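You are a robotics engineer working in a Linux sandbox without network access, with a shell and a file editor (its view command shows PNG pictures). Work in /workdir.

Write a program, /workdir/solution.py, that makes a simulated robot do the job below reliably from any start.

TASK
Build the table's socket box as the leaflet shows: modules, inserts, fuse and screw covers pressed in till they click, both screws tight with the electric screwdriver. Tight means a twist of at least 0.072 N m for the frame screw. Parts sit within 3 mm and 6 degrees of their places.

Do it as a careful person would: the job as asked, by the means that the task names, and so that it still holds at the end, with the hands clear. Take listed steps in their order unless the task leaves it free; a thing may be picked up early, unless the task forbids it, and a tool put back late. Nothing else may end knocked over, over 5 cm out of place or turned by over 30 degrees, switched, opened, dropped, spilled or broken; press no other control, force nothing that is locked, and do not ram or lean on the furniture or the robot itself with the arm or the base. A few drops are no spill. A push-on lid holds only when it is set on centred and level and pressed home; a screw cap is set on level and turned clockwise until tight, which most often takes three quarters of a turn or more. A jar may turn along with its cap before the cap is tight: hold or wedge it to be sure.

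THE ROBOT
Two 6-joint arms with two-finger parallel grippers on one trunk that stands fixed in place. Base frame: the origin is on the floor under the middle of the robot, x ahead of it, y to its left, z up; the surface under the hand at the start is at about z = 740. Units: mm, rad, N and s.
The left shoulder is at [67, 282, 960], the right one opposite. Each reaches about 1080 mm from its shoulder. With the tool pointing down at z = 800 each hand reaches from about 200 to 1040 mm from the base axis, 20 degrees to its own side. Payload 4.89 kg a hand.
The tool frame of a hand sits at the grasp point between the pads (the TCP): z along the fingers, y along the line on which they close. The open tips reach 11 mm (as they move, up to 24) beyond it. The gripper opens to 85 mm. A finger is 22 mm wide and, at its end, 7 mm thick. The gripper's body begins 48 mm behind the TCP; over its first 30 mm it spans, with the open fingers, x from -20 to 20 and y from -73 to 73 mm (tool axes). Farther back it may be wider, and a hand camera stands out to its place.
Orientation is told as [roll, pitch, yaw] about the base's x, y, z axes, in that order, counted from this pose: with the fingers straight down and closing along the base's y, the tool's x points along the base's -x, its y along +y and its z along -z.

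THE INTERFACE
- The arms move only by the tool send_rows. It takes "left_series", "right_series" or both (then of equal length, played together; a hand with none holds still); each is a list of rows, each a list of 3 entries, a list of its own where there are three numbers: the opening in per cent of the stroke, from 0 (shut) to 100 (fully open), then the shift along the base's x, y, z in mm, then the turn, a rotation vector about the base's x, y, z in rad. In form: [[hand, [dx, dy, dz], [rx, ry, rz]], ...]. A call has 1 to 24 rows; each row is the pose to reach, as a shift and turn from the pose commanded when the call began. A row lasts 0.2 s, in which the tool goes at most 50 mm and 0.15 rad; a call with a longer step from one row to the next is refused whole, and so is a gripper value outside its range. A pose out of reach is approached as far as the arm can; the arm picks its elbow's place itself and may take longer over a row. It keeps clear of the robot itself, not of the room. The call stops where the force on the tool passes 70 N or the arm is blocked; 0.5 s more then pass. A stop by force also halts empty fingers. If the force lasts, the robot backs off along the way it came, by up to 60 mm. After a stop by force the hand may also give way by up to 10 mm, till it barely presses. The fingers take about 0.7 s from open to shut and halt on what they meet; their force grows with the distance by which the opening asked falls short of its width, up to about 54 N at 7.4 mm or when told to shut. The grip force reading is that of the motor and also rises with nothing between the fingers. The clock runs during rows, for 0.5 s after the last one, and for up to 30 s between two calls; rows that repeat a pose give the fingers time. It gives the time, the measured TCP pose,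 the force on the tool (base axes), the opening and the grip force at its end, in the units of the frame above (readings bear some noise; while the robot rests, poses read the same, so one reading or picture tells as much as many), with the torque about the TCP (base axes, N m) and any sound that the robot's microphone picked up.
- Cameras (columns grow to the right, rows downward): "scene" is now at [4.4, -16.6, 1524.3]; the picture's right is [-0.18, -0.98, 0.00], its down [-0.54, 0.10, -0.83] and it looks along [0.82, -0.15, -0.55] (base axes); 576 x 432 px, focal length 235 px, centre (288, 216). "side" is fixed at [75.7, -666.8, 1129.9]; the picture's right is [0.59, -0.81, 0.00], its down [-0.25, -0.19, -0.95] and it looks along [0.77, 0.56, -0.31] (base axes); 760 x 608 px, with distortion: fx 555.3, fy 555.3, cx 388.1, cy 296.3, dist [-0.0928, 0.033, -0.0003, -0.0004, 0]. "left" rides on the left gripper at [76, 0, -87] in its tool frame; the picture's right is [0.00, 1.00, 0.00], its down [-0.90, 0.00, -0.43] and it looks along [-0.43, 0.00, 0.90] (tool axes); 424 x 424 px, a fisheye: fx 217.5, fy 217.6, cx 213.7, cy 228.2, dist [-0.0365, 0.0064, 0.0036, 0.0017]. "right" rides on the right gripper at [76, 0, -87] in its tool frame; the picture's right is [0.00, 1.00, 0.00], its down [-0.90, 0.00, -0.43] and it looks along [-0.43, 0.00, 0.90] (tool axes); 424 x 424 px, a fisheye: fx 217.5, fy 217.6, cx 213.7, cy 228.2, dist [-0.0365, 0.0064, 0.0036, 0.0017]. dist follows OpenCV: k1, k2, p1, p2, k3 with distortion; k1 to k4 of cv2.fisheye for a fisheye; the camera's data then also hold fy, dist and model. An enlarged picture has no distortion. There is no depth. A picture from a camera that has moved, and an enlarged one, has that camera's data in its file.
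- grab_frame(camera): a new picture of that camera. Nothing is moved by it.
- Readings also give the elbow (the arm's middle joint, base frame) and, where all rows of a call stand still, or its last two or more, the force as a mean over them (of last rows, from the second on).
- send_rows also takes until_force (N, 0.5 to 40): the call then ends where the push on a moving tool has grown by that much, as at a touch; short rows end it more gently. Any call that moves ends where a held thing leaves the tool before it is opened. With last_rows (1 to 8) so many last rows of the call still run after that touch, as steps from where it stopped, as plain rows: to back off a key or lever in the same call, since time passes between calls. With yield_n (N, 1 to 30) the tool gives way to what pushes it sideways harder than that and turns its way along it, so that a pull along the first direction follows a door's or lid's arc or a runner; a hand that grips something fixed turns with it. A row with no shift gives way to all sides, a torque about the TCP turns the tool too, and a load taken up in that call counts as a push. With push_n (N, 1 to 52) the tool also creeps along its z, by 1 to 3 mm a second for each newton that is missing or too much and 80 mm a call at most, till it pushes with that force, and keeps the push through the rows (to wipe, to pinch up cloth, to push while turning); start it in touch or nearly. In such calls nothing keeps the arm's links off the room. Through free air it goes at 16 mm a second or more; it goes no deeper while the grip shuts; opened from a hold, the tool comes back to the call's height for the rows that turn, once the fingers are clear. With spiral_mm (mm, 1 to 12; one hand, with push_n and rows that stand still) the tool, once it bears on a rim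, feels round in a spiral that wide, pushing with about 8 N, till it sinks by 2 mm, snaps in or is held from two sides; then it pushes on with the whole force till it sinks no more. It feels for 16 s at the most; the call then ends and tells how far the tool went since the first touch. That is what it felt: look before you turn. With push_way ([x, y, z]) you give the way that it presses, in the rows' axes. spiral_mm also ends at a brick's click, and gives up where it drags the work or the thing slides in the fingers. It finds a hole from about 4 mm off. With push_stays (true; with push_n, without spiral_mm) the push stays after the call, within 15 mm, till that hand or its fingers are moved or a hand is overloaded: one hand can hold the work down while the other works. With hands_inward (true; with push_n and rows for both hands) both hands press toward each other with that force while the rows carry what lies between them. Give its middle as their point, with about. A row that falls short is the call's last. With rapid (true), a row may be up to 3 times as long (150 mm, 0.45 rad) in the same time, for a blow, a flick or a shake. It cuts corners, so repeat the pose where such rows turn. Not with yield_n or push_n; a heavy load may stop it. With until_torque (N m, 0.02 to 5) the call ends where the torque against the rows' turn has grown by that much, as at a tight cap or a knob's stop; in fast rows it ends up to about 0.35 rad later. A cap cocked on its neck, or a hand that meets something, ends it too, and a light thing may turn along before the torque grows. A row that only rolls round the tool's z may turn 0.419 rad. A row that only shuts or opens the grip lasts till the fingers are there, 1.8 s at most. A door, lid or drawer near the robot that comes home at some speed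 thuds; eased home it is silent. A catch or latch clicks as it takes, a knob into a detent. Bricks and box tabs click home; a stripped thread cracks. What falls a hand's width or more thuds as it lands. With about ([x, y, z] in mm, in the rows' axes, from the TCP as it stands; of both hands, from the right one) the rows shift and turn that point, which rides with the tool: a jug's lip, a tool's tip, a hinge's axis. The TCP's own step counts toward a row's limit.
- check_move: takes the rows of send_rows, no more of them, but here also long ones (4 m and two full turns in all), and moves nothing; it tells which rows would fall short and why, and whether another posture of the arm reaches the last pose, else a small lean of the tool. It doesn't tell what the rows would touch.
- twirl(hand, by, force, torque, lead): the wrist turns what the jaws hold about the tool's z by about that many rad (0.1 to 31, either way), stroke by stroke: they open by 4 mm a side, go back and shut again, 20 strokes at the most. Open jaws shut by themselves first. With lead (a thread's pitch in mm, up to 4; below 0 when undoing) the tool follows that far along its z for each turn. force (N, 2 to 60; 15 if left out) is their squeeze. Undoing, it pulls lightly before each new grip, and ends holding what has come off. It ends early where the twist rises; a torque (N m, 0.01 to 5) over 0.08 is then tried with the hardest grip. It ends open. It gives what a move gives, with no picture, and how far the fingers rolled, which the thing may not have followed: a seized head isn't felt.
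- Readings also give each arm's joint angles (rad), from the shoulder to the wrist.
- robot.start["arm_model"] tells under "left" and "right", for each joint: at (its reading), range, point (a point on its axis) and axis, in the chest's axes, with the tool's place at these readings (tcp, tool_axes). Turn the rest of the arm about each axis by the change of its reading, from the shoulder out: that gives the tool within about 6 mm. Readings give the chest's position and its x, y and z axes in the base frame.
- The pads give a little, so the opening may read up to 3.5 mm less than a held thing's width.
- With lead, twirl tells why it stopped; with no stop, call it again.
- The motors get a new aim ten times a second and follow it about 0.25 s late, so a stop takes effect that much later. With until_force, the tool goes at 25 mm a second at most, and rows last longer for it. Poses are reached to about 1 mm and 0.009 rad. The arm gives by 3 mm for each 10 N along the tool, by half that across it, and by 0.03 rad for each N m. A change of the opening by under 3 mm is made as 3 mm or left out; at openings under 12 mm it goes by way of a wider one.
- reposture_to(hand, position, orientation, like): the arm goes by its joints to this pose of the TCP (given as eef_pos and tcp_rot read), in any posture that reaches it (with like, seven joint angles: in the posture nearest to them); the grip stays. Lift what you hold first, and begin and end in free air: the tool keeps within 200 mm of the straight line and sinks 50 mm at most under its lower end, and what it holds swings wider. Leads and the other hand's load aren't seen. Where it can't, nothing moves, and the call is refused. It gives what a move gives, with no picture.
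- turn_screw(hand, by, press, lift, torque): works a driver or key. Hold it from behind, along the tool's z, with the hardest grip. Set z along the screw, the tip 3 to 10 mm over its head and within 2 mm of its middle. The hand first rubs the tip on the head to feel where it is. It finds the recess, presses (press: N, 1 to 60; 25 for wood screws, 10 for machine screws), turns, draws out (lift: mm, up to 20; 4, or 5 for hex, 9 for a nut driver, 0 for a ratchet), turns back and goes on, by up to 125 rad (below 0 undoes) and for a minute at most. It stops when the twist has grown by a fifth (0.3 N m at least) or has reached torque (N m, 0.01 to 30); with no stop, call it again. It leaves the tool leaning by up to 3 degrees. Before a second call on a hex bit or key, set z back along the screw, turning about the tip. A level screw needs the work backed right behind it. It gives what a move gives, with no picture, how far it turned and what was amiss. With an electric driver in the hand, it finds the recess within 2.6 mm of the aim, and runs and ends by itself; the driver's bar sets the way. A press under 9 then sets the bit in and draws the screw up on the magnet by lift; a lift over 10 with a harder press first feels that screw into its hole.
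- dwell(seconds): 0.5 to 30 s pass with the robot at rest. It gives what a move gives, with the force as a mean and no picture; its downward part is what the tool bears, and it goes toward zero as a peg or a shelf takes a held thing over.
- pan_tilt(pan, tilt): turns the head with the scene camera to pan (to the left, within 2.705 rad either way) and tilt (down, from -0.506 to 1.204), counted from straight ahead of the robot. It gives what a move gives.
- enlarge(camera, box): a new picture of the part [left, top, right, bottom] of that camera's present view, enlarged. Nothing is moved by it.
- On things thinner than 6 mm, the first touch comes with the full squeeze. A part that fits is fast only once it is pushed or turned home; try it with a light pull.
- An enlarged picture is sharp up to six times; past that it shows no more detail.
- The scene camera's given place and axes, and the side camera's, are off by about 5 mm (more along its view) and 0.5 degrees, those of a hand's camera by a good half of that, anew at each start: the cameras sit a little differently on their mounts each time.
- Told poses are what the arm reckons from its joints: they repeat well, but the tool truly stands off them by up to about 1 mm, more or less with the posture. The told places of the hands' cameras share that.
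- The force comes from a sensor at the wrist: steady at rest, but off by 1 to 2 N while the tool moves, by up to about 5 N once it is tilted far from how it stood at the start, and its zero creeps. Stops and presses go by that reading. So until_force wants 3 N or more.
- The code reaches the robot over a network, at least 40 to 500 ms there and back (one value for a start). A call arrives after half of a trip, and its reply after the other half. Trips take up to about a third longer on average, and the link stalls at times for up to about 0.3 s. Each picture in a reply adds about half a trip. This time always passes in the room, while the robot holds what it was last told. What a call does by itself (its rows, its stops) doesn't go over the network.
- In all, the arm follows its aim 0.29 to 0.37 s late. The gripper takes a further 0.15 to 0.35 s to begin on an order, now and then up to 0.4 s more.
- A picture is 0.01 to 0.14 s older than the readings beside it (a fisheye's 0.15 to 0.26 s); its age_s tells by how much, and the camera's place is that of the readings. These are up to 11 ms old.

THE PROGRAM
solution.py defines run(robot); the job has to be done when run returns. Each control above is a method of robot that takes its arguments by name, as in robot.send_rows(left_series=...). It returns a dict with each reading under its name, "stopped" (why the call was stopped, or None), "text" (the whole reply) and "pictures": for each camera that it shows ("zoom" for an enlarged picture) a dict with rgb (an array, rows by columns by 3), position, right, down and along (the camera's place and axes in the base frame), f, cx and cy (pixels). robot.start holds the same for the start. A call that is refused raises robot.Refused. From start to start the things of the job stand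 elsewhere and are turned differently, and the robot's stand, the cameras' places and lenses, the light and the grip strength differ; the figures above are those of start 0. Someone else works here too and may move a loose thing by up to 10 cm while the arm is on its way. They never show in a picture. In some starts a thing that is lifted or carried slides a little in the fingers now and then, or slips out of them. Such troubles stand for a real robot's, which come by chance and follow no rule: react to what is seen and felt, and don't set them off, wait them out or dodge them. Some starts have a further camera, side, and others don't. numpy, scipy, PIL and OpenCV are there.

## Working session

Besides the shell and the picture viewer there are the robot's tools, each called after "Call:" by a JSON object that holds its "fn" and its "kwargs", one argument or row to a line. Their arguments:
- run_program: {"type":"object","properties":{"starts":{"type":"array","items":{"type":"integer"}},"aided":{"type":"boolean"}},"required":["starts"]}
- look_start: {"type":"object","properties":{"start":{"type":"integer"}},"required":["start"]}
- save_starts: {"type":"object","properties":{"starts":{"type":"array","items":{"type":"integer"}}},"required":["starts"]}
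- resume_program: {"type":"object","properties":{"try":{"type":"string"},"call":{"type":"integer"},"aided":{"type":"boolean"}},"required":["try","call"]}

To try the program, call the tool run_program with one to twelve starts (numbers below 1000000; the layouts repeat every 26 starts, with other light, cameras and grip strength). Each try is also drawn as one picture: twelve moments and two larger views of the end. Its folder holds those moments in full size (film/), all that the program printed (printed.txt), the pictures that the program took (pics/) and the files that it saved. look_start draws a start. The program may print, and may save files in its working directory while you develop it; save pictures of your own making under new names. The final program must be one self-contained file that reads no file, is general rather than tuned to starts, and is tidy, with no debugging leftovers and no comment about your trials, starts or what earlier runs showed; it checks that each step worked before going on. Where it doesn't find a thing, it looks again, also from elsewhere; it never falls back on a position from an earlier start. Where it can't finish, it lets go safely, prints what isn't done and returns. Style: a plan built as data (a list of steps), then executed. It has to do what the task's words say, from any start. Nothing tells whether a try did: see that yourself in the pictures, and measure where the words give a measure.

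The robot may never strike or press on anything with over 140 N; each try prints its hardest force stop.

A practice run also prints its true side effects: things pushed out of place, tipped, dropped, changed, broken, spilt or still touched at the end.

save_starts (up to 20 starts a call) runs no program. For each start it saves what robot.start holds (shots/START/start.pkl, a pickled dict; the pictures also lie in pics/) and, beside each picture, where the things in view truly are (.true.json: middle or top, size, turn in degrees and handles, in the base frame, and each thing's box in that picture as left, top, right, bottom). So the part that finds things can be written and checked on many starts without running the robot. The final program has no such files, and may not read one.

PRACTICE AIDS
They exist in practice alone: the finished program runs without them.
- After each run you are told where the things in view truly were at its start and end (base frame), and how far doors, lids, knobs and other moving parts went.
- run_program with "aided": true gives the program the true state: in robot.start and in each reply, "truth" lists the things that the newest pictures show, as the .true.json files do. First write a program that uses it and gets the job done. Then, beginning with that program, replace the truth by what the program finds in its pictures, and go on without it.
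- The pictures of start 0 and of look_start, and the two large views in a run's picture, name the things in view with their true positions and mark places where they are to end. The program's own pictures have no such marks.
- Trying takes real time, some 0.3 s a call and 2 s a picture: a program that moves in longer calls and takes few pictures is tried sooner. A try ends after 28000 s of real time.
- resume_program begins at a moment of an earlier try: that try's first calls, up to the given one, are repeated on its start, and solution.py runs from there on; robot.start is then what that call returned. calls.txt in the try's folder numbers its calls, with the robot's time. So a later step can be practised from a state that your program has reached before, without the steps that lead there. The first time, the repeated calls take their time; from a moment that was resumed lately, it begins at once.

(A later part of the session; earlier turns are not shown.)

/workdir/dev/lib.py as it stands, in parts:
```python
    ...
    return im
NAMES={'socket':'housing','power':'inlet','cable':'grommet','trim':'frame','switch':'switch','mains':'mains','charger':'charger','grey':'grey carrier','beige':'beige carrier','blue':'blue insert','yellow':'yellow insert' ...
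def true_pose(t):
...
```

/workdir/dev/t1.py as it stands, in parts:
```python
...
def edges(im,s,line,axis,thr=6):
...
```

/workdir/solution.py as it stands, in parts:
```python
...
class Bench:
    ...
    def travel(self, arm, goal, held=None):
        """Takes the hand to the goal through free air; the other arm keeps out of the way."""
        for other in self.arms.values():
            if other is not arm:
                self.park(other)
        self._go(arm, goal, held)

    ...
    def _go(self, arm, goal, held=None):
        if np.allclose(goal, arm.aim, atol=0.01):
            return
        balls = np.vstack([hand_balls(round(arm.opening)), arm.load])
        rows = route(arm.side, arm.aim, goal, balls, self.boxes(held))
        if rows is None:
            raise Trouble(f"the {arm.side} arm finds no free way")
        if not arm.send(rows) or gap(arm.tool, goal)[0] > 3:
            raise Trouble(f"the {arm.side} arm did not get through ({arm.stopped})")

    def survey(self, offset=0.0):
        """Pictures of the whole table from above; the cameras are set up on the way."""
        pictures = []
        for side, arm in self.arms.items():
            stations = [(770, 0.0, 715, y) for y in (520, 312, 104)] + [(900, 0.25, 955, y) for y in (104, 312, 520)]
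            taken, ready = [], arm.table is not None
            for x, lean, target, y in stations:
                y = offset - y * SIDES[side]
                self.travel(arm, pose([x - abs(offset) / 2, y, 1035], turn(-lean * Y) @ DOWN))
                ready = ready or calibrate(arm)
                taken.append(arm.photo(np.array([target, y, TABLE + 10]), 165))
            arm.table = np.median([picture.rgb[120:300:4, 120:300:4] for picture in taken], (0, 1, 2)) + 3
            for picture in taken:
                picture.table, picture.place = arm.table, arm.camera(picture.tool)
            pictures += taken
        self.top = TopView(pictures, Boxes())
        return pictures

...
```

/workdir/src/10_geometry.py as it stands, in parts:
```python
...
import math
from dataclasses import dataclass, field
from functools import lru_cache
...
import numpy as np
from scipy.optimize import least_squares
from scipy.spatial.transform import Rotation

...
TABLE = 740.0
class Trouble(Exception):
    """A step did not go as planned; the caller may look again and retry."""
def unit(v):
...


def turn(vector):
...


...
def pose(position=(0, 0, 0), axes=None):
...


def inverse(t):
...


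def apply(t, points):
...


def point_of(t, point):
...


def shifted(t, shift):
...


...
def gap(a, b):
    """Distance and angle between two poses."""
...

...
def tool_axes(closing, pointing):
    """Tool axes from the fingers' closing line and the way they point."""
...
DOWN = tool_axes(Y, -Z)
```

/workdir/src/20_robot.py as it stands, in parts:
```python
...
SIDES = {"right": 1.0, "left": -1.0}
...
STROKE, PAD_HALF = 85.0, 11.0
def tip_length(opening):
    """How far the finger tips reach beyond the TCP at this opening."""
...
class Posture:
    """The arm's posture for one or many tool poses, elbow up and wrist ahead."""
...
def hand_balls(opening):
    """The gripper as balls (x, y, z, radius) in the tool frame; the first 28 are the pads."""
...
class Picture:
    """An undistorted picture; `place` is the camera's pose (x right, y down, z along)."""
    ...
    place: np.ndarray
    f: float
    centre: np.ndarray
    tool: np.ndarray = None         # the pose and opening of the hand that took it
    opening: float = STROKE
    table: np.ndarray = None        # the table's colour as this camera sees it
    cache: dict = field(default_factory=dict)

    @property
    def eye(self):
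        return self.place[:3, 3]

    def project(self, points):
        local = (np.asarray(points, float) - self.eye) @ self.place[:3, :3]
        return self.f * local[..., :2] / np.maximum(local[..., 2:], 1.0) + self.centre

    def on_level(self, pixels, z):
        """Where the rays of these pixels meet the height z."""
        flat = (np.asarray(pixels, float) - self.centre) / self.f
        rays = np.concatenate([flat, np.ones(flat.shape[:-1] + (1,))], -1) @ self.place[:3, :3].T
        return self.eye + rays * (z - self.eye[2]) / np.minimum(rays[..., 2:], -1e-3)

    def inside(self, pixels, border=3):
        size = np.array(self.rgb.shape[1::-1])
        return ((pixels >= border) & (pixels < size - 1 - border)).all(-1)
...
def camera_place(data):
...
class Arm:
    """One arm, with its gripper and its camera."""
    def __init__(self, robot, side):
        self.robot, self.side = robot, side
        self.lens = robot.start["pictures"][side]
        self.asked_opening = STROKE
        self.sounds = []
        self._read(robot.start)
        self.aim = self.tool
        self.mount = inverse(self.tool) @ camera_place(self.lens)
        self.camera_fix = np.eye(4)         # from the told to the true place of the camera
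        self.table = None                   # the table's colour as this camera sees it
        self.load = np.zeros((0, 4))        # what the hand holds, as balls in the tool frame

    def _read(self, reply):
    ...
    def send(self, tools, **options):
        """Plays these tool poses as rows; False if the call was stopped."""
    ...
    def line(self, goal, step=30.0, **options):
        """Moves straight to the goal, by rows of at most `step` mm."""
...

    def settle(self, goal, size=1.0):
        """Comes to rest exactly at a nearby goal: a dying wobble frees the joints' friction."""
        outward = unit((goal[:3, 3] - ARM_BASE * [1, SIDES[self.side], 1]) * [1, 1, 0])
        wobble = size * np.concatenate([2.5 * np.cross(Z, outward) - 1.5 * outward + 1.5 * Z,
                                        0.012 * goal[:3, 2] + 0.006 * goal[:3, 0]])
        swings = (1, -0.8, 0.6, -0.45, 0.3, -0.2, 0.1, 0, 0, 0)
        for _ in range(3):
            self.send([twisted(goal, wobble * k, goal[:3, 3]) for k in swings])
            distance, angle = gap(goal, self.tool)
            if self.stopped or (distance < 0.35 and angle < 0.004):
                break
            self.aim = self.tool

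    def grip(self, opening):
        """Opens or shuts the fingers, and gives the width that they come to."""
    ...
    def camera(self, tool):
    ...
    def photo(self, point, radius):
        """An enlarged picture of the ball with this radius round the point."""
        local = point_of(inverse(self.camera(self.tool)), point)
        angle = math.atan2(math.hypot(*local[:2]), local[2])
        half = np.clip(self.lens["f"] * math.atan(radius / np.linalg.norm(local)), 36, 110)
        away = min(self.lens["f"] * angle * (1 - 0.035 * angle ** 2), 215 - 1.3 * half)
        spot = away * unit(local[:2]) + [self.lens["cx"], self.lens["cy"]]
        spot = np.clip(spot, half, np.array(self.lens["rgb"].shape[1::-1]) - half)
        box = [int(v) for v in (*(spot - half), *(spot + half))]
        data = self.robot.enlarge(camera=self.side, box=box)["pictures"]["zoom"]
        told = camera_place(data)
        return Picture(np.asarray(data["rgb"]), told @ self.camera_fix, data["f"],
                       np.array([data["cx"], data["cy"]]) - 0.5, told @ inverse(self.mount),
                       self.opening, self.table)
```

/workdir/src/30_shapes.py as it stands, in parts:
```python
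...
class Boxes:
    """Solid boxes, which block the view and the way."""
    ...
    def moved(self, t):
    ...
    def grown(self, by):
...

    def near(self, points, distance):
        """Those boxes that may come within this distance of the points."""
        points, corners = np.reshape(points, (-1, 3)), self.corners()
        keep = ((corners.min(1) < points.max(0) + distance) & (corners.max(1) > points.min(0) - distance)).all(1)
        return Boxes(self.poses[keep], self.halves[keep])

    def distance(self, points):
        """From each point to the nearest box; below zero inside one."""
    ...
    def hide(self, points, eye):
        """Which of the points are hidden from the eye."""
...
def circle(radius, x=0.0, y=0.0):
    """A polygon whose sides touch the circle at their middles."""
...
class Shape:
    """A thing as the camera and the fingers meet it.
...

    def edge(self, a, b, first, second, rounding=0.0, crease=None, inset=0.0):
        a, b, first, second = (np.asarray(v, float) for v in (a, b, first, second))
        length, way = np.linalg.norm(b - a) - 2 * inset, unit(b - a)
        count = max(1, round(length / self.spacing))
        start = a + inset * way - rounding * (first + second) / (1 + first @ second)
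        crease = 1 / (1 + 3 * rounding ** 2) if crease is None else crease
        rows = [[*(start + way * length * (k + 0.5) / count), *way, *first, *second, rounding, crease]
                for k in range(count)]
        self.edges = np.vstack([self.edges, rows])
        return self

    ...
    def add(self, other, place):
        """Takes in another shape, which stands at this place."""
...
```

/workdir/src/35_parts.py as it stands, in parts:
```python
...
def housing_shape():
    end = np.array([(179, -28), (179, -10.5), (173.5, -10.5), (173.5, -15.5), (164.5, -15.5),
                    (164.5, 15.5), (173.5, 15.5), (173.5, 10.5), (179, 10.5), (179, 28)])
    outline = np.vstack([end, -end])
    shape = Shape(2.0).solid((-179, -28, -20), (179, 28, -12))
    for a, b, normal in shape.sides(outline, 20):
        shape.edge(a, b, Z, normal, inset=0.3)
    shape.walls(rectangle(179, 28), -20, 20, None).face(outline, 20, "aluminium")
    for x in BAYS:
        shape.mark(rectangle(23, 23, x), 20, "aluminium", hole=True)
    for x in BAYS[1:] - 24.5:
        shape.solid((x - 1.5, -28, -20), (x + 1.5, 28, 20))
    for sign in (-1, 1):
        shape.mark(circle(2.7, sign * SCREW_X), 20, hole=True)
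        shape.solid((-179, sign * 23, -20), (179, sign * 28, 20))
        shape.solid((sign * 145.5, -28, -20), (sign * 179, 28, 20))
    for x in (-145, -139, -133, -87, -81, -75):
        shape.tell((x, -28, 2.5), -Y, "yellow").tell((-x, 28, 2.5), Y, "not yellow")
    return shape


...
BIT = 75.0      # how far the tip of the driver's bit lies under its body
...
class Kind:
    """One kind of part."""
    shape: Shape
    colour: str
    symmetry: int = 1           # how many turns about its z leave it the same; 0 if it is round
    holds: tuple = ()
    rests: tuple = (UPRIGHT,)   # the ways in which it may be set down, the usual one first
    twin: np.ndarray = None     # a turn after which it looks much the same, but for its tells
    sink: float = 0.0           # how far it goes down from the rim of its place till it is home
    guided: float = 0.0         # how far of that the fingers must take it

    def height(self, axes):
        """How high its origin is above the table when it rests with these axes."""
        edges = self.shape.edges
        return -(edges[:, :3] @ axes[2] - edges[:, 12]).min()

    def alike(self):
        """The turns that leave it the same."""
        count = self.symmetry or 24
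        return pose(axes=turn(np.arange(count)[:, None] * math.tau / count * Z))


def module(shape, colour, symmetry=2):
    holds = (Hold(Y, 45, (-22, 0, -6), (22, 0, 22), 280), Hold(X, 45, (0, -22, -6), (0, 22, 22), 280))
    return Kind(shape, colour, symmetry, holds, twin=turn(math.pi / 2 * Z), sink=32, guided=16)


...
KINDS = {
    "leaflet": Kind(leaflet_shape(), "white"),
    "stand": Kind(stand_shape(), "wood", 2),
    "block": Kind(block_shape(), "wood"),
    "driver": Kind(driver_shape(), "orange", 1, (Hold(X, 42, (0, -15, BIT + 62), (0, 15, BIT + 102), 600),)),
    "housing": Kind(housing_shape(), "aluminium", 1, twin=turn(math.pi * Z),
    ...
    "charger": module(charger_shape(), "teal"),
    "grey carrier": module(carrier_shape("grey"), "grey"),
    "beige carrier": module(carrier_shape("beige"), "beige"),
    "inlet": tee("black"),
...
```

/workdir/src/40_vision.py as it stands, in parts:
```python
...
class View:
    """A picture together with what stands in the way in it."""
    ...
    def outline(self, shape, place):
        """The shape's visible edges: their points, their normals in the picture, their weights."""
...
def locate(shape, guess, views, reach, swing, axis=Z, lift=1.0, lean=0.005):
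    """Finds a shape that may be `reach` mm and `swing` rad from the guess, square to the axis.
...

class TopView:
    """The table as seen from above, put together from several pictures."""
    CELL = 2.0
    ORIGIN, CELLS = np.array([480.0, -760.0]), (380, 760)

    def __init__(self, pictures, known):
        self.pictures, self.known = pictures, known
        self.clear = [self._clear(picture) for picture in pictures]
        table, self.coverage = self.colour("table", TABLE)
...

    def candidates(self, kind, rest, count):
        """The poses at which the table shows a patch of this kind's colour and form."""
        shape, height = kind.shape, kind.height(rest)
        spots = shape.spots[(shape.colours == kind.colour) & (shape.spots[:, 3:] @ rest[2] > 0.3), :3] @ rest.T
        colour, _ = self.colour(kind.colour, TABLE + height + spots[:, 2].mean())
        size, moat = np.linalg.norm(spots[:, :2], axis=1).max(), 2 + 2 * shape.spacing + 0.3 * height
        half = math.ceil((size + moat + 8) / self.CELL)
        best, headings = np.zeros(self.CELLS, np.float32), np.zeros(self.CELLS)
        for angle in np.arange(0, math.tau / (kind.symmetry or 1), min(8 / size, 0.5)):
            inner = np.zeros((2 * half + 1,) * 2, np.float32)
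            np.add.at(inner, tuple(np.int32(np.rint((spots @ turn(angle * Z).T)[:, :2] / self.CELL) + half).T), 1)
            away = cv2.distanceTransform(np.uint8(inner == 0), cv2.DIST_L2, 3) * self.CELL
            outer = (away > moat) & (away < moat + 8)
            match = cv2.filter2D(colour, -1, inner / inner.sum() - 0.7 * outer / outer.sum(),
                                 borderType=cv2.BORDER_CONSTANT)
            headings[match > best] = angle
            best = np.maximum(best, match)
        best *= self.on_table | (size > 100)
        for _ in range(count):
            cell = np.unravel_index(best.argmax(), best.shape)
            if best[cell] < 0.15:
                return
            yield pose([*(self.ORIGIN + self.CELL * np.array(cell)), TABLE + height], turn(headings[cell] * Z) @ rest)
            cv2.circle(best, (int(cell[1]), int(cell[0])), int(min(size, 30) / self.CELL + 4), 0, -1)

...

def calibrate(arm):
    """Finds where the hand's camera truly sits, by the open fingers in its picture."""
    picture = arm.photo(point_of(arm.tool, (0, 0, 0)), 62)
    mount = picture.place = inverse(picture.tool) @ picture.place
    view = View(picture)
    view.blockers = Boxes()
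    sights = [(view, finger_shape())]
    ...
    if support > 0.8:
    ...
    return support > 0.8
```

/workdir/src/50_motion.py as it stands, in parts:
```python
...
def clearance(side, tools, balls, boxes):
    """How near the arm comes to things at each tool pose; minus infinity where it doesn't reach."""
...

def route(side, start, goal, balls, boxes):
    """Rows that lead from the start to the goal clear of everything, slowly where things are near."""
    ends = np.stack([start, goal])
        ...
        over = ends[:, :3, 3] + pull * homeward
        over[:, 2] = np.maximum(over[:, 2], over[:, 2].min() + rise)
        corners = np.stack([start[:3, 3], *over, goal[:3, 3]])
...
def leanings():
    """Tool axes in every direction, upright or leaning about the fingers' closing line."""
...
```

```bash
cd /workdir && cat > src/55_bench.py <<'EOF'


# ----------------------------------------------------------------------------
# The bench: what is known about the things, and how to go and look at them
# ----------------------------------------------------------------------------

THINGS = ["leaflet", "stand", "driver", "housing", "frame", "block", "switch", "mains 1", "mains 2",
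          "charger", "grey carrier", "beige carrier", "inlet", "grommet", "fuse", "blue insert",
          "yellow insert", "purple insert", "green insert", "cover 1", "cover 2", "screw 1", "screw 2"]
DRIVER_SEAT = pose([0, 0, 82.5 - BIT])
SEEN = 0.5      # the least score of a thing that is where it is thought to be


class Thing:
    """One thing on the table. Once it sits in another, or in a hand, it goes where that one goes."""

    def __init__(self, name):
        self.name, self.kind = name, KINDS[name.rstrip(" 12")]
        self.base, self.seat = None, None

    @property
    def place(self):
        return self.seat if self.base is None else self.base.place @ self.seat

    def put(self, place, base=None):
        self.base, self.seat = base, place if base is None else inverse(base.place) @ place

    def is_on(self, other):
        return self is other or isinstance(self.base, Thing) and self.base.is_on(other)


class Bench:
    def __init__(self, robot):
        self.arms = {side: Arm(robot, side) for side in SIDES}
        self.things = {name: Thing(name) for name in THINGS}
        self.top = None

    def __getitem__(self, name):
        return self.things[name]

    def boxes(self, *without):
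        """The bulk of all known things but these, and what sits on them."""
        known = [thing for thing in self.things.values()
                 if thing.seat is not None and not any(map(thing.is_on, without))]
        return sum((thing.kind.shape.boxes.moved(thing.place) for thing in known), Boxes())

    def whole(self, thing):
        """The thing's shape together with all that sits on it."""
        shape = Shape(thing.kind.shape.spacing).add(thing.kind.shape, pose())
        for other in self.things.values():
            if other.base is thing:
                shape.add(self.whole(other), other.seat)
        return shape

    def travel(self, arm, goal):
        """Takes the hand to the goal through free air; the other arm keeps out of the way."""
        for other in self.arms.values():
            if other is not arm:
                self.park(other)
        self._go(arm, goal)

    def park(self, arm):
        self._go(arm, pose([460, -450 * SIDES[arm.side], 1050], DOWN))

    def _go(self, arm, goal):
        if np.allclose(goal, arm.aim, atol=0.01):
            return
        balls, boxes = hand_balls(round(arm.opening)), self.boxes(arm.held)
        if arm.held:
            load = apply(arm.held.seat, self.whole(arm.held).boxes.points())
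            balls = np.vstack([balls, np.pad(load, ((0, 0), (0, 1)))])
        rows = route(arm.side, arm.aim, goal, balls, boxes, 0 if arm.held else 65)
        if rows is None:
            raise Trouble(f"the {arm.side} arm finds no free way")
        if not arm.send(rows) or gap(arm.tool, goal)[0] > 3:
            raise Trouble(f"the {arm.side} arm did not get through ({arm.stopped})")

    def _overview(self, offset):
        """Pictures of the whole table from above; the cameras are set up on the way."""
        pictures = []
        for side, arm in self.arms.items():
            stations = [(770, 0.0, 715, y) for y in (520, 312, 104)] + [(900, 0.25, 955, y) for y in (104, 312, 520)]
            taken, ready = [], arm.table is not None
            arm.grip(STROKE)
            for x, lean, target, y in stations:
                y = offset - y * SIDES[side]
                self.travel(arm, pose([x - abs(offset) / 2, y, 1035], turn(-lean * Y) @ DOWN))
                ready = ready or calibrate(arm)
                taken.append(arm.photo(np.array([target, y, TABLE + 10]), 165))
            arm.table = np.median([picture.rgb[120:300:4, 120:300:4] for picture in taken], (0, 1, 2)) + 3
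            for picture in taken:
                picture.table, picture.place = arm.table, arm.camera(picture.tool)
            pictures += taken
        return pictures

    def survey(self, offset=0.0):
        """Finds every loose thing: first where it was, else anywhere on the table."""
        pictures = self._overview(offset)
        self.top = TopView(pictures, Boxes())
        loose = [thing for thing in self.things.values() if thing.base is None]
        for thing in loose:
            if thing.seat is not None:
                place, score = TopView.near(pictures, self.boxes(thing), self.whole(thing), thing.place, 0.0)
                thing.put(place if score > SEEN else None)
        for thing in loose:
            if thing.name == "driver" and thing.seat is None:
                stand = self["stand"]
                stand.put(stand.place @ stand.kind.alike()[int(stand.place[1, 0] > 0)])
                thing.put(stand.place @ DRIVER_SEAT, stand)
            elif thing.seat is None:
                place, score = TopView(pictures, self.boxes()).find(thing.kind, self.whole(thing))
                note(f"found {thing.name} {score:.2f}") if score < 0.6 else None
                thing.put(place if score > SEEN else None)

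    def viewpoint(self, thing, points, directions, used=()):
        """An arm, its pose and one of the points to see the thing at, as nearly as can be from its direction."""
        boxes, others, best = self.boxes(), self.boxes(thing), (np.inf, None)
        for (side, arm), angle in itertools.product(self.arms.items(), (0.4, 0.15)):
            sight = np.array([-math.sin(angle), 0, math.cos(angle)])
            for point, direction in zip(points, directions):
                eyes = point - LOOKING_DISTANCE * leanings() @ sight
                tools = pose(eyes - leanings() @ arm.mount[:3, 3], leanings())
                costs = (np.arccos((unit(eyes - point) @ direction).clip(-1, 1)) + 0.1 * (arm.aim[0, 3] < 500)
                         + 0.03 * np.abs(Posture(side, tools).roll - Posture(side, arm.aim).roll)
                         + 0.1 * np.arccos(-tools[:, 2, 2].clip(-1, 1))
                         + sum(1.0 * (np.linalg.norm(eyes - eye, axis=1) < 70) for eye in used))
                order = [k for k in np.argsort(costs) if costs[k] < best[0]]
                free = clearance(side, tools[order], hand_balls(STROKE), boxes) > 12
                corners = point + 6 * np.array([X, -X, Y, -Y])
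                for k in itertools.compress(order, free):
                    if not others.near([point, eyes[k]], 6).hide(corners, eyes[k]).any():
                        best = costs[k], (arm, tools[k], point)
                        break
        if best[1] is None:
            raise Trouble(f"there is no place to see the {thing.name} from")
        return best[1]

    def inspect(self, thing):
        """Takes a close look at a loose thing: just where it lies, and which way round."""
        if thing.seat is None:
            raise Trouble(f"the {thing.name} is not in sight")
        kind, shape, used = thing.kind, self.whole(thing), []
        for _ in range(3):
            tells = [(point_of(thing.place, point), unit(thing.place[:3, :3] @ normal + Z))
                     for point, normal, _ in kind.shape.tells[:2] if thing.place[2, :3] @ normal > -0.5]
            tells = tells or [(point_of(thing.place, shape.middle), Z)]
            arm, tool, point = self.viewpoint(thing, *zip(*tells), used)
            self.travel(arm, tool)
            if shape.size < 100:
                point = point_of(thing.place, shape.middle)
            view = View(arm.photo(point, shape.size / 2 + 10), self.boxes(thing))
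            used.append(view.picture.eye)
            place, score = locate(shape, thing.place, [view], 6, kind.swing(thing.place))
            if score < SEEN:
                note(f"inspect {thing.name} {score:.2f}")
                continue
            if not kind.shape.tells:
                return thing.put(place)
            twins = [place, locate(shape, place @ pose(axes=kind.twin), [view], 2, 0.02)[0]]
            votes = [np.mean(view.tells(kind.shape, twin) or 0.5) for twin in twins]
            note(f"inspect {thing.name} {score:.2f} {np.round(votes, 2)}") if abs(votes[0] - votes[1]) < 0.7 else None
            thing.put(twins[np.argmax(votes)])
            if abs(votes[0] - votes[1]) > 0.4:
                return
        raise Trouble(f"the {thing.name} is not where it was")

    def confirm(self, thing, picture, reach=5.0):
        """Corrects the place of a thing that stands on the table by this picture, if it shows there."""
        shape, view = self.whole(thing), View(picture, self.boxes(thing))
        if len(view.outline(shape, thing.place)[0]) < 25:
            return
        place, score = locate(shape, thing.place, [view], reach, min(kind_swing := thing.kind.swing(thing.place), 0.1))
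        note(f"  confirm {thing.name} {score:.2f} {(place - thing.place)[:3, 3].round(1)}", 2)
        if score < SEEN - 0.1:
            raise Trouble(f"the {thing.name} is not where it was")
        thing.put(place, thing.base)
EOF
python3 - <<'EOF'
p='/workdir/src/55_bench.py'; s=open(p).read()
s=s.replace("min(kind_swing := thing.kind.swing(thing.place), 0.1)","min(thing.kind.swing(thing.place), 0.1)")
s=s.replace('SEEN = 0.5 ','LOOKING_DISTANCE = 165.0\nSEEN = 0.5 ')
s=s.replace("TopView.near(pictures, self.boxes(thing), self.whole(thing), thing.place, 0.0)","locate_in(pictures, self.boxes(thing), self.whole(thing), thing.place,\n                                         min(thing.kind.swing(thing.place), 0.1))")
open(p,'w').write(s)

p='/workdir/src/30_shapes.py'; s=open(p).read()
s=s.replace('''    def near(self, points, distance):''','''    def points(self, spacing=16.0):
        """Points throughout the boxes, their corners among them."""
        grids = [itertools.product(*(np.linspace(-h, h, 2 + int(2 * h / spacing)) for h in half)) for half in self.halves]
        return np.vstack([apply(box, list(points)) for box, points in zip(self.poses, grids)])

    def near(self, points, distance):''')
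s=s.replace('''    def edge(self, a, b''','''    @property
    def middle(self):
        return (self.edges[:, :3].min(0) + self.edges[:, :3].max(0)) / 2

    @property
    def size(self):
        return np.linalg.norm(np.ptp(self.edges[:, :3], axis=0))

    def edge(self, a, b''')
open(p,'w').write(s)

p='/workdir/src/35_parts.py'; s=open(p).read()
s=s.replace('''    def alike(self):''','''    def swing(self, place):
        """By how much its heading may have been mistaken."""
        if self.symmetry == 0 and abs(place[2, 2]) > 0.9:
            return 0.0
        return math.pi if self.shape.size < 150 else 16 / self.shape.size

    def alike(self):''')
s=s.replace("    colour: str\n    symmetry","    symmetry")
import re
s=re.sub(r'Kind\((\w+_shape\(\w*\)), ("\w+"|colour)',r'Kind(\1',s)
s=s.replace("def module(shape, colour, symmetry=2)","def module(shape, symmetry=2)").replace("Kind(shape, colour, symmetry","Kind(shape, symmetry")
s=re.sub(r'module\((\w+_shape\("?\w*"?\)), "\w+"',r'module(\1',s)
s=s.replace('''    for x in (-145, -139, -133, -87, -81, -75):''','''    for x in (-139, -145, -133, -87, -81, -75):''')
open(p,'w').write(s)

p='/workdir/src/40_vision.py'; s=open(p).read()
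a=s.index("    def candidates(self"); b=s.index("def calibrate(arm)")
s=s[:a]+'''    def candidates(self, kind, shape, rest, count):
        """The poses at which the table shows a patch of the shape's main colour and its form."""
        points, normals, height = shape.spots[:, :3], shape.spots[:, 3:], kind.height(rest)
        shown = (normals @ rest[2] > 0.3) & ~shape.boxes.grown(-0.2).hide(points + 0.4 * normals, 1e5 * rest[2])
        name = Counter(shape.colours[shown]).most_common(1)[0][0]
        spots = points[shown & (shape.colours == name)] @ rest.T
        colour, _ = self.colour(name, TABLE + height + spots[:, 2].mean())
        size, moat = np.linalg.norm(spots[:, :2], axis=1).max(), 2 + 2 * shape.spacing + 0.3 * height
        half = math.ceil((size + moat + 8) / self.CELL)
        best, headings = np.zeros(self.CELLS, np.float32), np.zeros(self.CELLS)
        for angle in np.arange(0, math.tau, min(8 / size, 0.5)):
            inner = np.zeros((2 * half + 1,) * 2, np.float32)
            np.add.at(inner, tuple(np.int32(np.rint((spots @ turn(angle * Z).T)[:, :2] / self.CELL) + half).T), 1)
            away = cv2.distanceTransform(np.uint8(inner == 0), cv2.DIST_L2, 3) * self.CELL
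            outer = (away > moat) & (away < moat + 8)
            match = cv2.filter2D(colour, -1, inner / inner.sum() - 0.7 * outer / outer.sum(),
                                 borderType=cv2.BORDER_CONSTANT)
            headings[match > best] = angle
            best = np.maximum(best, match)
        best *= self.on_table | (size > 100)
        for _ in range(count):
            cell = np.unravel_index(best.argmax(), best.shape)
            if best[cell] < 0.15:
                return
            yield pose([*(self.ORIGIN + self.CELL * np.array(cell)), TABLE + height], turn(headings[cell] * Z) @ rest)
            cv2.circle(best, (int(cell[1]), int(cell[0])), int(min(size, 30) / self.CELL + 4), 0, -1)

    def find(self, kind, shape):
        """The best match for this shape in the pictures: its pose and its score."""
        best = None, 0.0
        for rest in kind.rests[:1]:
            for guess in self.candidates(kind, shape, rest, 3):
                found = locate_in(self.pictures, self.known, shape, guess, kind.swing(guess))
                best = max(best, found, key=lambda pair: pair[1])
                if best[1] > 0.8:
                    return best
        return best


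'''+s[b:]
s=s.replace('''class TopView:''','''def locate_in(pictures, others, shape, guess, swing):
    """Locates a shape in those of the pictures that show most of it."""
    views = [View(picture, others) for picture in pictures]
    shown = np.array([len(view.outline(shape, guess)[0]) for view in views])
    order = [k for k in np.argsort(-shown)[:2 if shape.size < 150 else 6] if shown[k] > 0.3 * shown.max()]
    return locate(shape, guess, [views[k] for k in order], min(4 + shape.size / 9, 16), swing)


class TopView:''')
open(p,'w').write(s)

p='/workdir/src/10_geometry.py'; s=open(p).read()
s=s.replace("from dataclasses import","from collections import Counter\nfrom dataclasses import").replace("from scipy.optimize import least_squares\n","")
open(p,'w').write(s)

p='/workdir/src/20_robot.py'; s=open(p).read()
s=s.replace("        self.load = np.zeros((0, 4))        # what the hand holds, as balls in the tool frame\n","""        self.held = None                    # the thing between the fingers

    @property
    def place(self):
        return self.tool
""")
s=s.replace('''    def settle(self''','''    def feel(self, depth, step=1.5, force=4.0):
        """Goes gently down by `depth` mm; True if it touched something on the way."""
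        return not self.line(shifted(self.aim, -depth * Z), step, until_force=force)

    def push(self, force, rows=5, **options):
        """Presses straight down with this force."""
        self.send([self.aim] * rows, push_n=force, push_way=[0, 0, -1], **options)

    def rise(self, height, step=10.0):
        if not self.line(shifted(self.aim, height * Z), step):
            raise Trouble(f"the {self.side} hand could not rise ({self.stopped})")

    def settle(self''')
s=s.replace('''        told = camera_place(data)
        return Picture(np.asarray(data["rgb"]), told @ self.camera_fix, data["f"],
                       np.array([data["cx"], data["cy"]]) - 0.5, told @ inverse(self.mount),
                       self.opening, self.table)''','''        self.tool = camera_place(data) @ inverse(self.mount)
        return Picture(np.asarray(data["rgb"]), self.camera(self.tool), data["f"],
                       np.array([data["cx"], data["cy"]]) - 0.5, self.tool, self.opening, self.table)''')
open(p,'w').write(s)

p='/workdir/src/50_motion.py'; s=open(p).read()
s=s.replace('''def route(side, start, goal, balls, boxes):
    """Rows that lead from the start to the goal clear of everything, slowly where things are near."""''','''def route(side, start, goal, balls, boxes, height):
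    """Rows that lead to the goal clear of everything, slowly where things are near.

    On its way across, the hand keeps `height` mm over the table, above things that may have been moved.
    """''')
s=s.replace("over[:, 2] = np.maximum(over[:, 2], over[:, 2].min() + rise)","over[:, 2] = np.maximum(over[:, 2], max(over[:, 2].min(), TABLE + height + 25) + rise)" )
s=s.replace("TABLE + height + 25","TABLE + height")
open(p,'w').write(s)
p='/workdir/src/55_bench.py'; s=open(p).read()
s=s.replace("0 if arm.held else 65","0 if arm.held else 90")
open(p,'w').write(s)
EOF
cat > src/60_grasp.py <<'EOF'


# ----------------------------------------------------------------------------
# Choosing grasps. A part that can't be taken straight to its place is set down
# on the way, turned over or within the other arm's reach, and is taken anew
# ----------------------------------------------------------------------------

SPARE = 8.0         # how much wider than a part the fingers open to take it or to let it go
REGRASP_COST = 1.5


@dataclass
class Grasps:
    """Many grasps of one part: the tool's poses in the part's frame, the widths, and how poor each is."""
    tools: np.ndarray
    widths: np.ndarray
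    costs: np.ndarray

    def __getitem__(self, which):
        return Grasps(self.tools[which], self.widths[which], self.costs[which])


@lru_cache(None)
def grasp_balls(width):
    return np.vstack([hand_balls(width + SPARE), hand_balls(width)[:28]])


@lru_cache(None)
def grasps_of(kind):
    rows = []
    for hold in kind.holds:
        face = np.array(list(itertools.product(*(np.arange(a, b + 0.5) for a, b in zip(hold.low, hold.high)))))
        middle, square = face.mean(0), np.roll(hold.closing, 1)
        for sign, angle in itertools.product((1, -1), np.radians(np.arange(0, 360, 15))):
            axes = tool_axes(sign * hold.closing, turn(angle * hold.closing) @ square)
            across, _, along = ((face - middle) @ axes).T
            for aside in (0, -3.5, 3.5, -7, 7):
                touched = set()
                for tip in along.min() + np.array([1, 2, 3, 4, 5, 6.5, 8, 10, 12, 14, 17, 20, 24, 28, 32]):
                    corner = np.maximum([np.abs(across - aside) - 7, along - tip + 4], 0)
                    share = np.count_nonzero(np.hypot(*corner) < 3.6) / hold.area
                    tool = pose(middle + axes @ (aside, 0, tip - tip_length(hold.width)), axes)
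                    if 0.55 < share < 1.25 and len(touched) < 5 and (share not in touched or share == 1):
                        touched.add(share + (share == 1) * len(touched) * 1e-6)
                        rows.append((tool, hold.width, hold.cost + 2 * max(1 - share, 0) ** 2 + 0.01 * abs(aside)))
    grasps = Grasps(*map(np.array, zip(*rows)))
    room = [(kind.shape.boxes.distance(apply(tool, balls[:, :3])) - balls[:, 3]).min()
            for tool, balls in zip(grasps.tools, (hand_balls(width + SPARE) for width in grasps.widths))]
    return grasps[np.array(room) > 1.5]


def pose_costs(side, tools, balls, boxes, care=1.0):
    """How awkward each tool pose is: leaning, far off, near other things; infinite if it won't do."""
    costs, lean = np.full(tools.shape[:-2], np.inf), np.arccos(-tools[..., 2, 2].clip(-1, 1))
    fair = (lean < 1.1) & (np.abs(tools[..., 2, 1]) < 0.2)
    fair[fair] = Posture(side, shifted(tools[fair], 35 * Z)).ok
    room = clearance(side, tools[fair], balls, boxes.grown(1.0))
    posture = Posture(side, tools[fair])
    glance = np.maximum(0.75 - tools[fair][:, 2, :3] @ (0.6, 0, -0.8), 0)
    costs[fair] = np.where(room > 0.4, care * (0.5 * lean[fair] ** 2 + 2 * glance ** 2) + 0.6 / (room.clip(0, 15) + 1)
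                           + 0.3 * (np.maximum(posture.stretch - 770, 0) / 38) ** 2
                           + 0.02 * np.abs(posture.roll) + 2 * np.abs(tools[fair][:, 2, 1]), np.inf)
    return costs


def grasp_costs(side, places, grasps, boxes, care=1.0):
    """The cost of each grasp (last index) on a part at each of the places."""
    costs = np.empty(places.shape[:-2] + grasps.widths.shape)
    for width in np.unique(grasps.widths):
        which = grasps.widths == width
        tools = places[..., None, :, :] @ grasps.tools[which]
        costs[..., which] = pose_costs(side, tools, grasp_balls(width), boxes, care)
    return costs


@dataclass
class Move:
    """One arm takes a part from the source to the target, which is its goal or a stop on the way."""
    side: str
    grasp: Grasps
    source: np.ndarray
    target: np.ndarray
    arrives: bool
    cost: float


def free_spots(bench, thing):
    """The barest points of the table, one in each square of 100 mm."""
    top, boxes = bench.top, bench.boxes(thing)
    cells = np.stack(np.meshgrid(np.arange(60, 220, 5), np.arange(155, 605, 5), indexing="ij"), -1)
    inland = cv2.distanceTransform(top.on_table, cv2.DIST_L2, 3)[cells[..., 0], cells[..., 1]] * top.CELL
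    points = np.dstack([top.ORIGIN + top.CELL * cells, np.full(inland.shape, TABLE + 5)])
    room = np.minimum(boxes.distance(points), inland) - thing.kind.shape.size / 2
    spots = []
    for row, column in itertools.product(range(0, room.shape[0], 8), range(0, room.shape[1], 10)):
        square = np.s_[row:row + 8, column:column + 10]
        if room[square].max() > 12:
            spots.append(points[square].reshape(-1, 3)[room[square].argmax()])
    return np.reshape(spots, (-1, 3))


def stops_on_the_way(bench, thing):
    """Poses in which the part may be set down."""
    kind = thing.kind
    return np.array([pose([*spot[:2], TABLE + kind.height(rest)], turn(yaw * Z) @ rest)
                     for spot in free_spots(bench, thing) for rest in kind.rests
                     for yaw in np.arange(12) * math.tau / 12]).reshape(-1, 4, 4)


def best_few(costs, grasps):
    """The best grasp of each direction, for the best of the directions."""
    order = [k for k in np.argsort(costs) if np.isfinite(costs[k])]
    _, first = np.unique(grasps.tools[order, :3, :3].round(2).reshape(-1, 9), axis=0, return_index=True)
    return np.array(order, int)[np.sort(first)[:16]]


def plan_move(bench, thing, goal, care=2.0):
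    """The next move that brings the thing to its goal."""
    kind, boxes, grasps = thing.kind, bench.boxes(thing), grasps_of(thing.kind)
    sources, goals = thing.place @ kind.alike(), goal @ kind.alike()
    taking = {side: grasp_costs(side, sources, grasps, boxes) + grasps.costs for side in SIDES}
    giving = {side: grasp_costs(side, goals, grasps, boxes, care) + grasps.costs for side in SIDES}

    def move(side, k, target, arrives, cost):
        return Move(side, grasps[k], sources[taking[side][:, k].argmin()], target, arrives, cost)

    moves = []
    for side in SIDES:
        total = taking[side].min(0) + giving[side].min(0)
        k = total.argmin()
        moves.append(move(side, k, goals[giving[side][:, k].argmin()], True, total[k]))
    if min(option.cost for option in moves) > REGRASP_COST + 0.5:
        stops = stops_on_the_way(bench, thing)
        ways = stops[:, None] @ kind.alike()[::max(1, len(sources) // 2)]
        onward, legs = np.full(len(stops), 20.0), []
        for side in SIDES:
            last, first = best_few(giving[side].min(0), grasps), best_few(taking[side].min(0), grasps)
            costs = grasp_costs(side, ways, grasps[last], boxes).min(1) + giving[side].min(0)[last]
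            onward = np.minimum(onward, costs.min(1, initial=np.inf))
            legs += [(side, first, grasp_costs(side, ways, grasps[first], boxes) + taking[side].min(0)[first])]
        detour = sum(np.linalg.norm(stops[:, :3, 3] - end[:3, 3], axis=1) for end in (thing.place, goal)) / 2000
        for side, first, costs in legs:
            total = costs + (onward + detour + REGRASP_COST)[:, None, None]
            if total.size:
                stop, way, k = np.unravel_index(total.argmin(), total.shape)
                moves.append(move(side, first[k], ways[stop, way], False, total.min()))
    best = min(moves, key=lambda option: option.cost)
    if not np.isfinite(best.cost):
        raise Trouble(f"there is no way to take the {thing.name}")
    return best
EOF
cat > src/05_dev.py <<'EOF'
VERBOSE = 1
def note(text, level=1):
    if level <= VERBOSE: print(text)
EOF
cat > dev/t16.py <<'EOF'
exec(open('/workdir/dev/lib.py').read())
for n,k in KINDS.items():
    if k.holds: t=time.time(); g=grasps_of(k); print(n,len(g.widths),dict(Counter(g.widths.tolist())),round(time.time()-t,1))
EOF
python3 dev/t16.py
```

```text
driver 600 {42: 600} 0.2
housing 550 {56: 378, 3: 172} 0.5
frame 620 {56: 620} 0.1
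switch 1584 {45: 1584} 0.3
mains 1584 {45: 1584} 0.5
charger 1584 {45: 1584} 0.3
grey carrier 1584 {45: 1584} 0.3
beige carrier 1584 {45: 1584} 0.3
inlet 1424 {17: 748, 30: 676} 0.2
grommet 1424 {17: 748, 30: 676} 0.2
fuse 1864 {12: 664, 28: 1200} 0.4
cover 1200 {15.4: 1200} 0.2
screw 2400 {9.0: 1200, 19.5: 1200} 0.4
blue insert 2328 {17: 744, 15: 720, 26: 864} 0.3
yellow insert 2328 {17: 744, 15: 720, 26: 864} 0.3
purple insert 2328 {17: 744, 15: 720, 26: 864} 0.3
green insert 2328 {17: 744, 15: 720, 26: 864} 0.3
```

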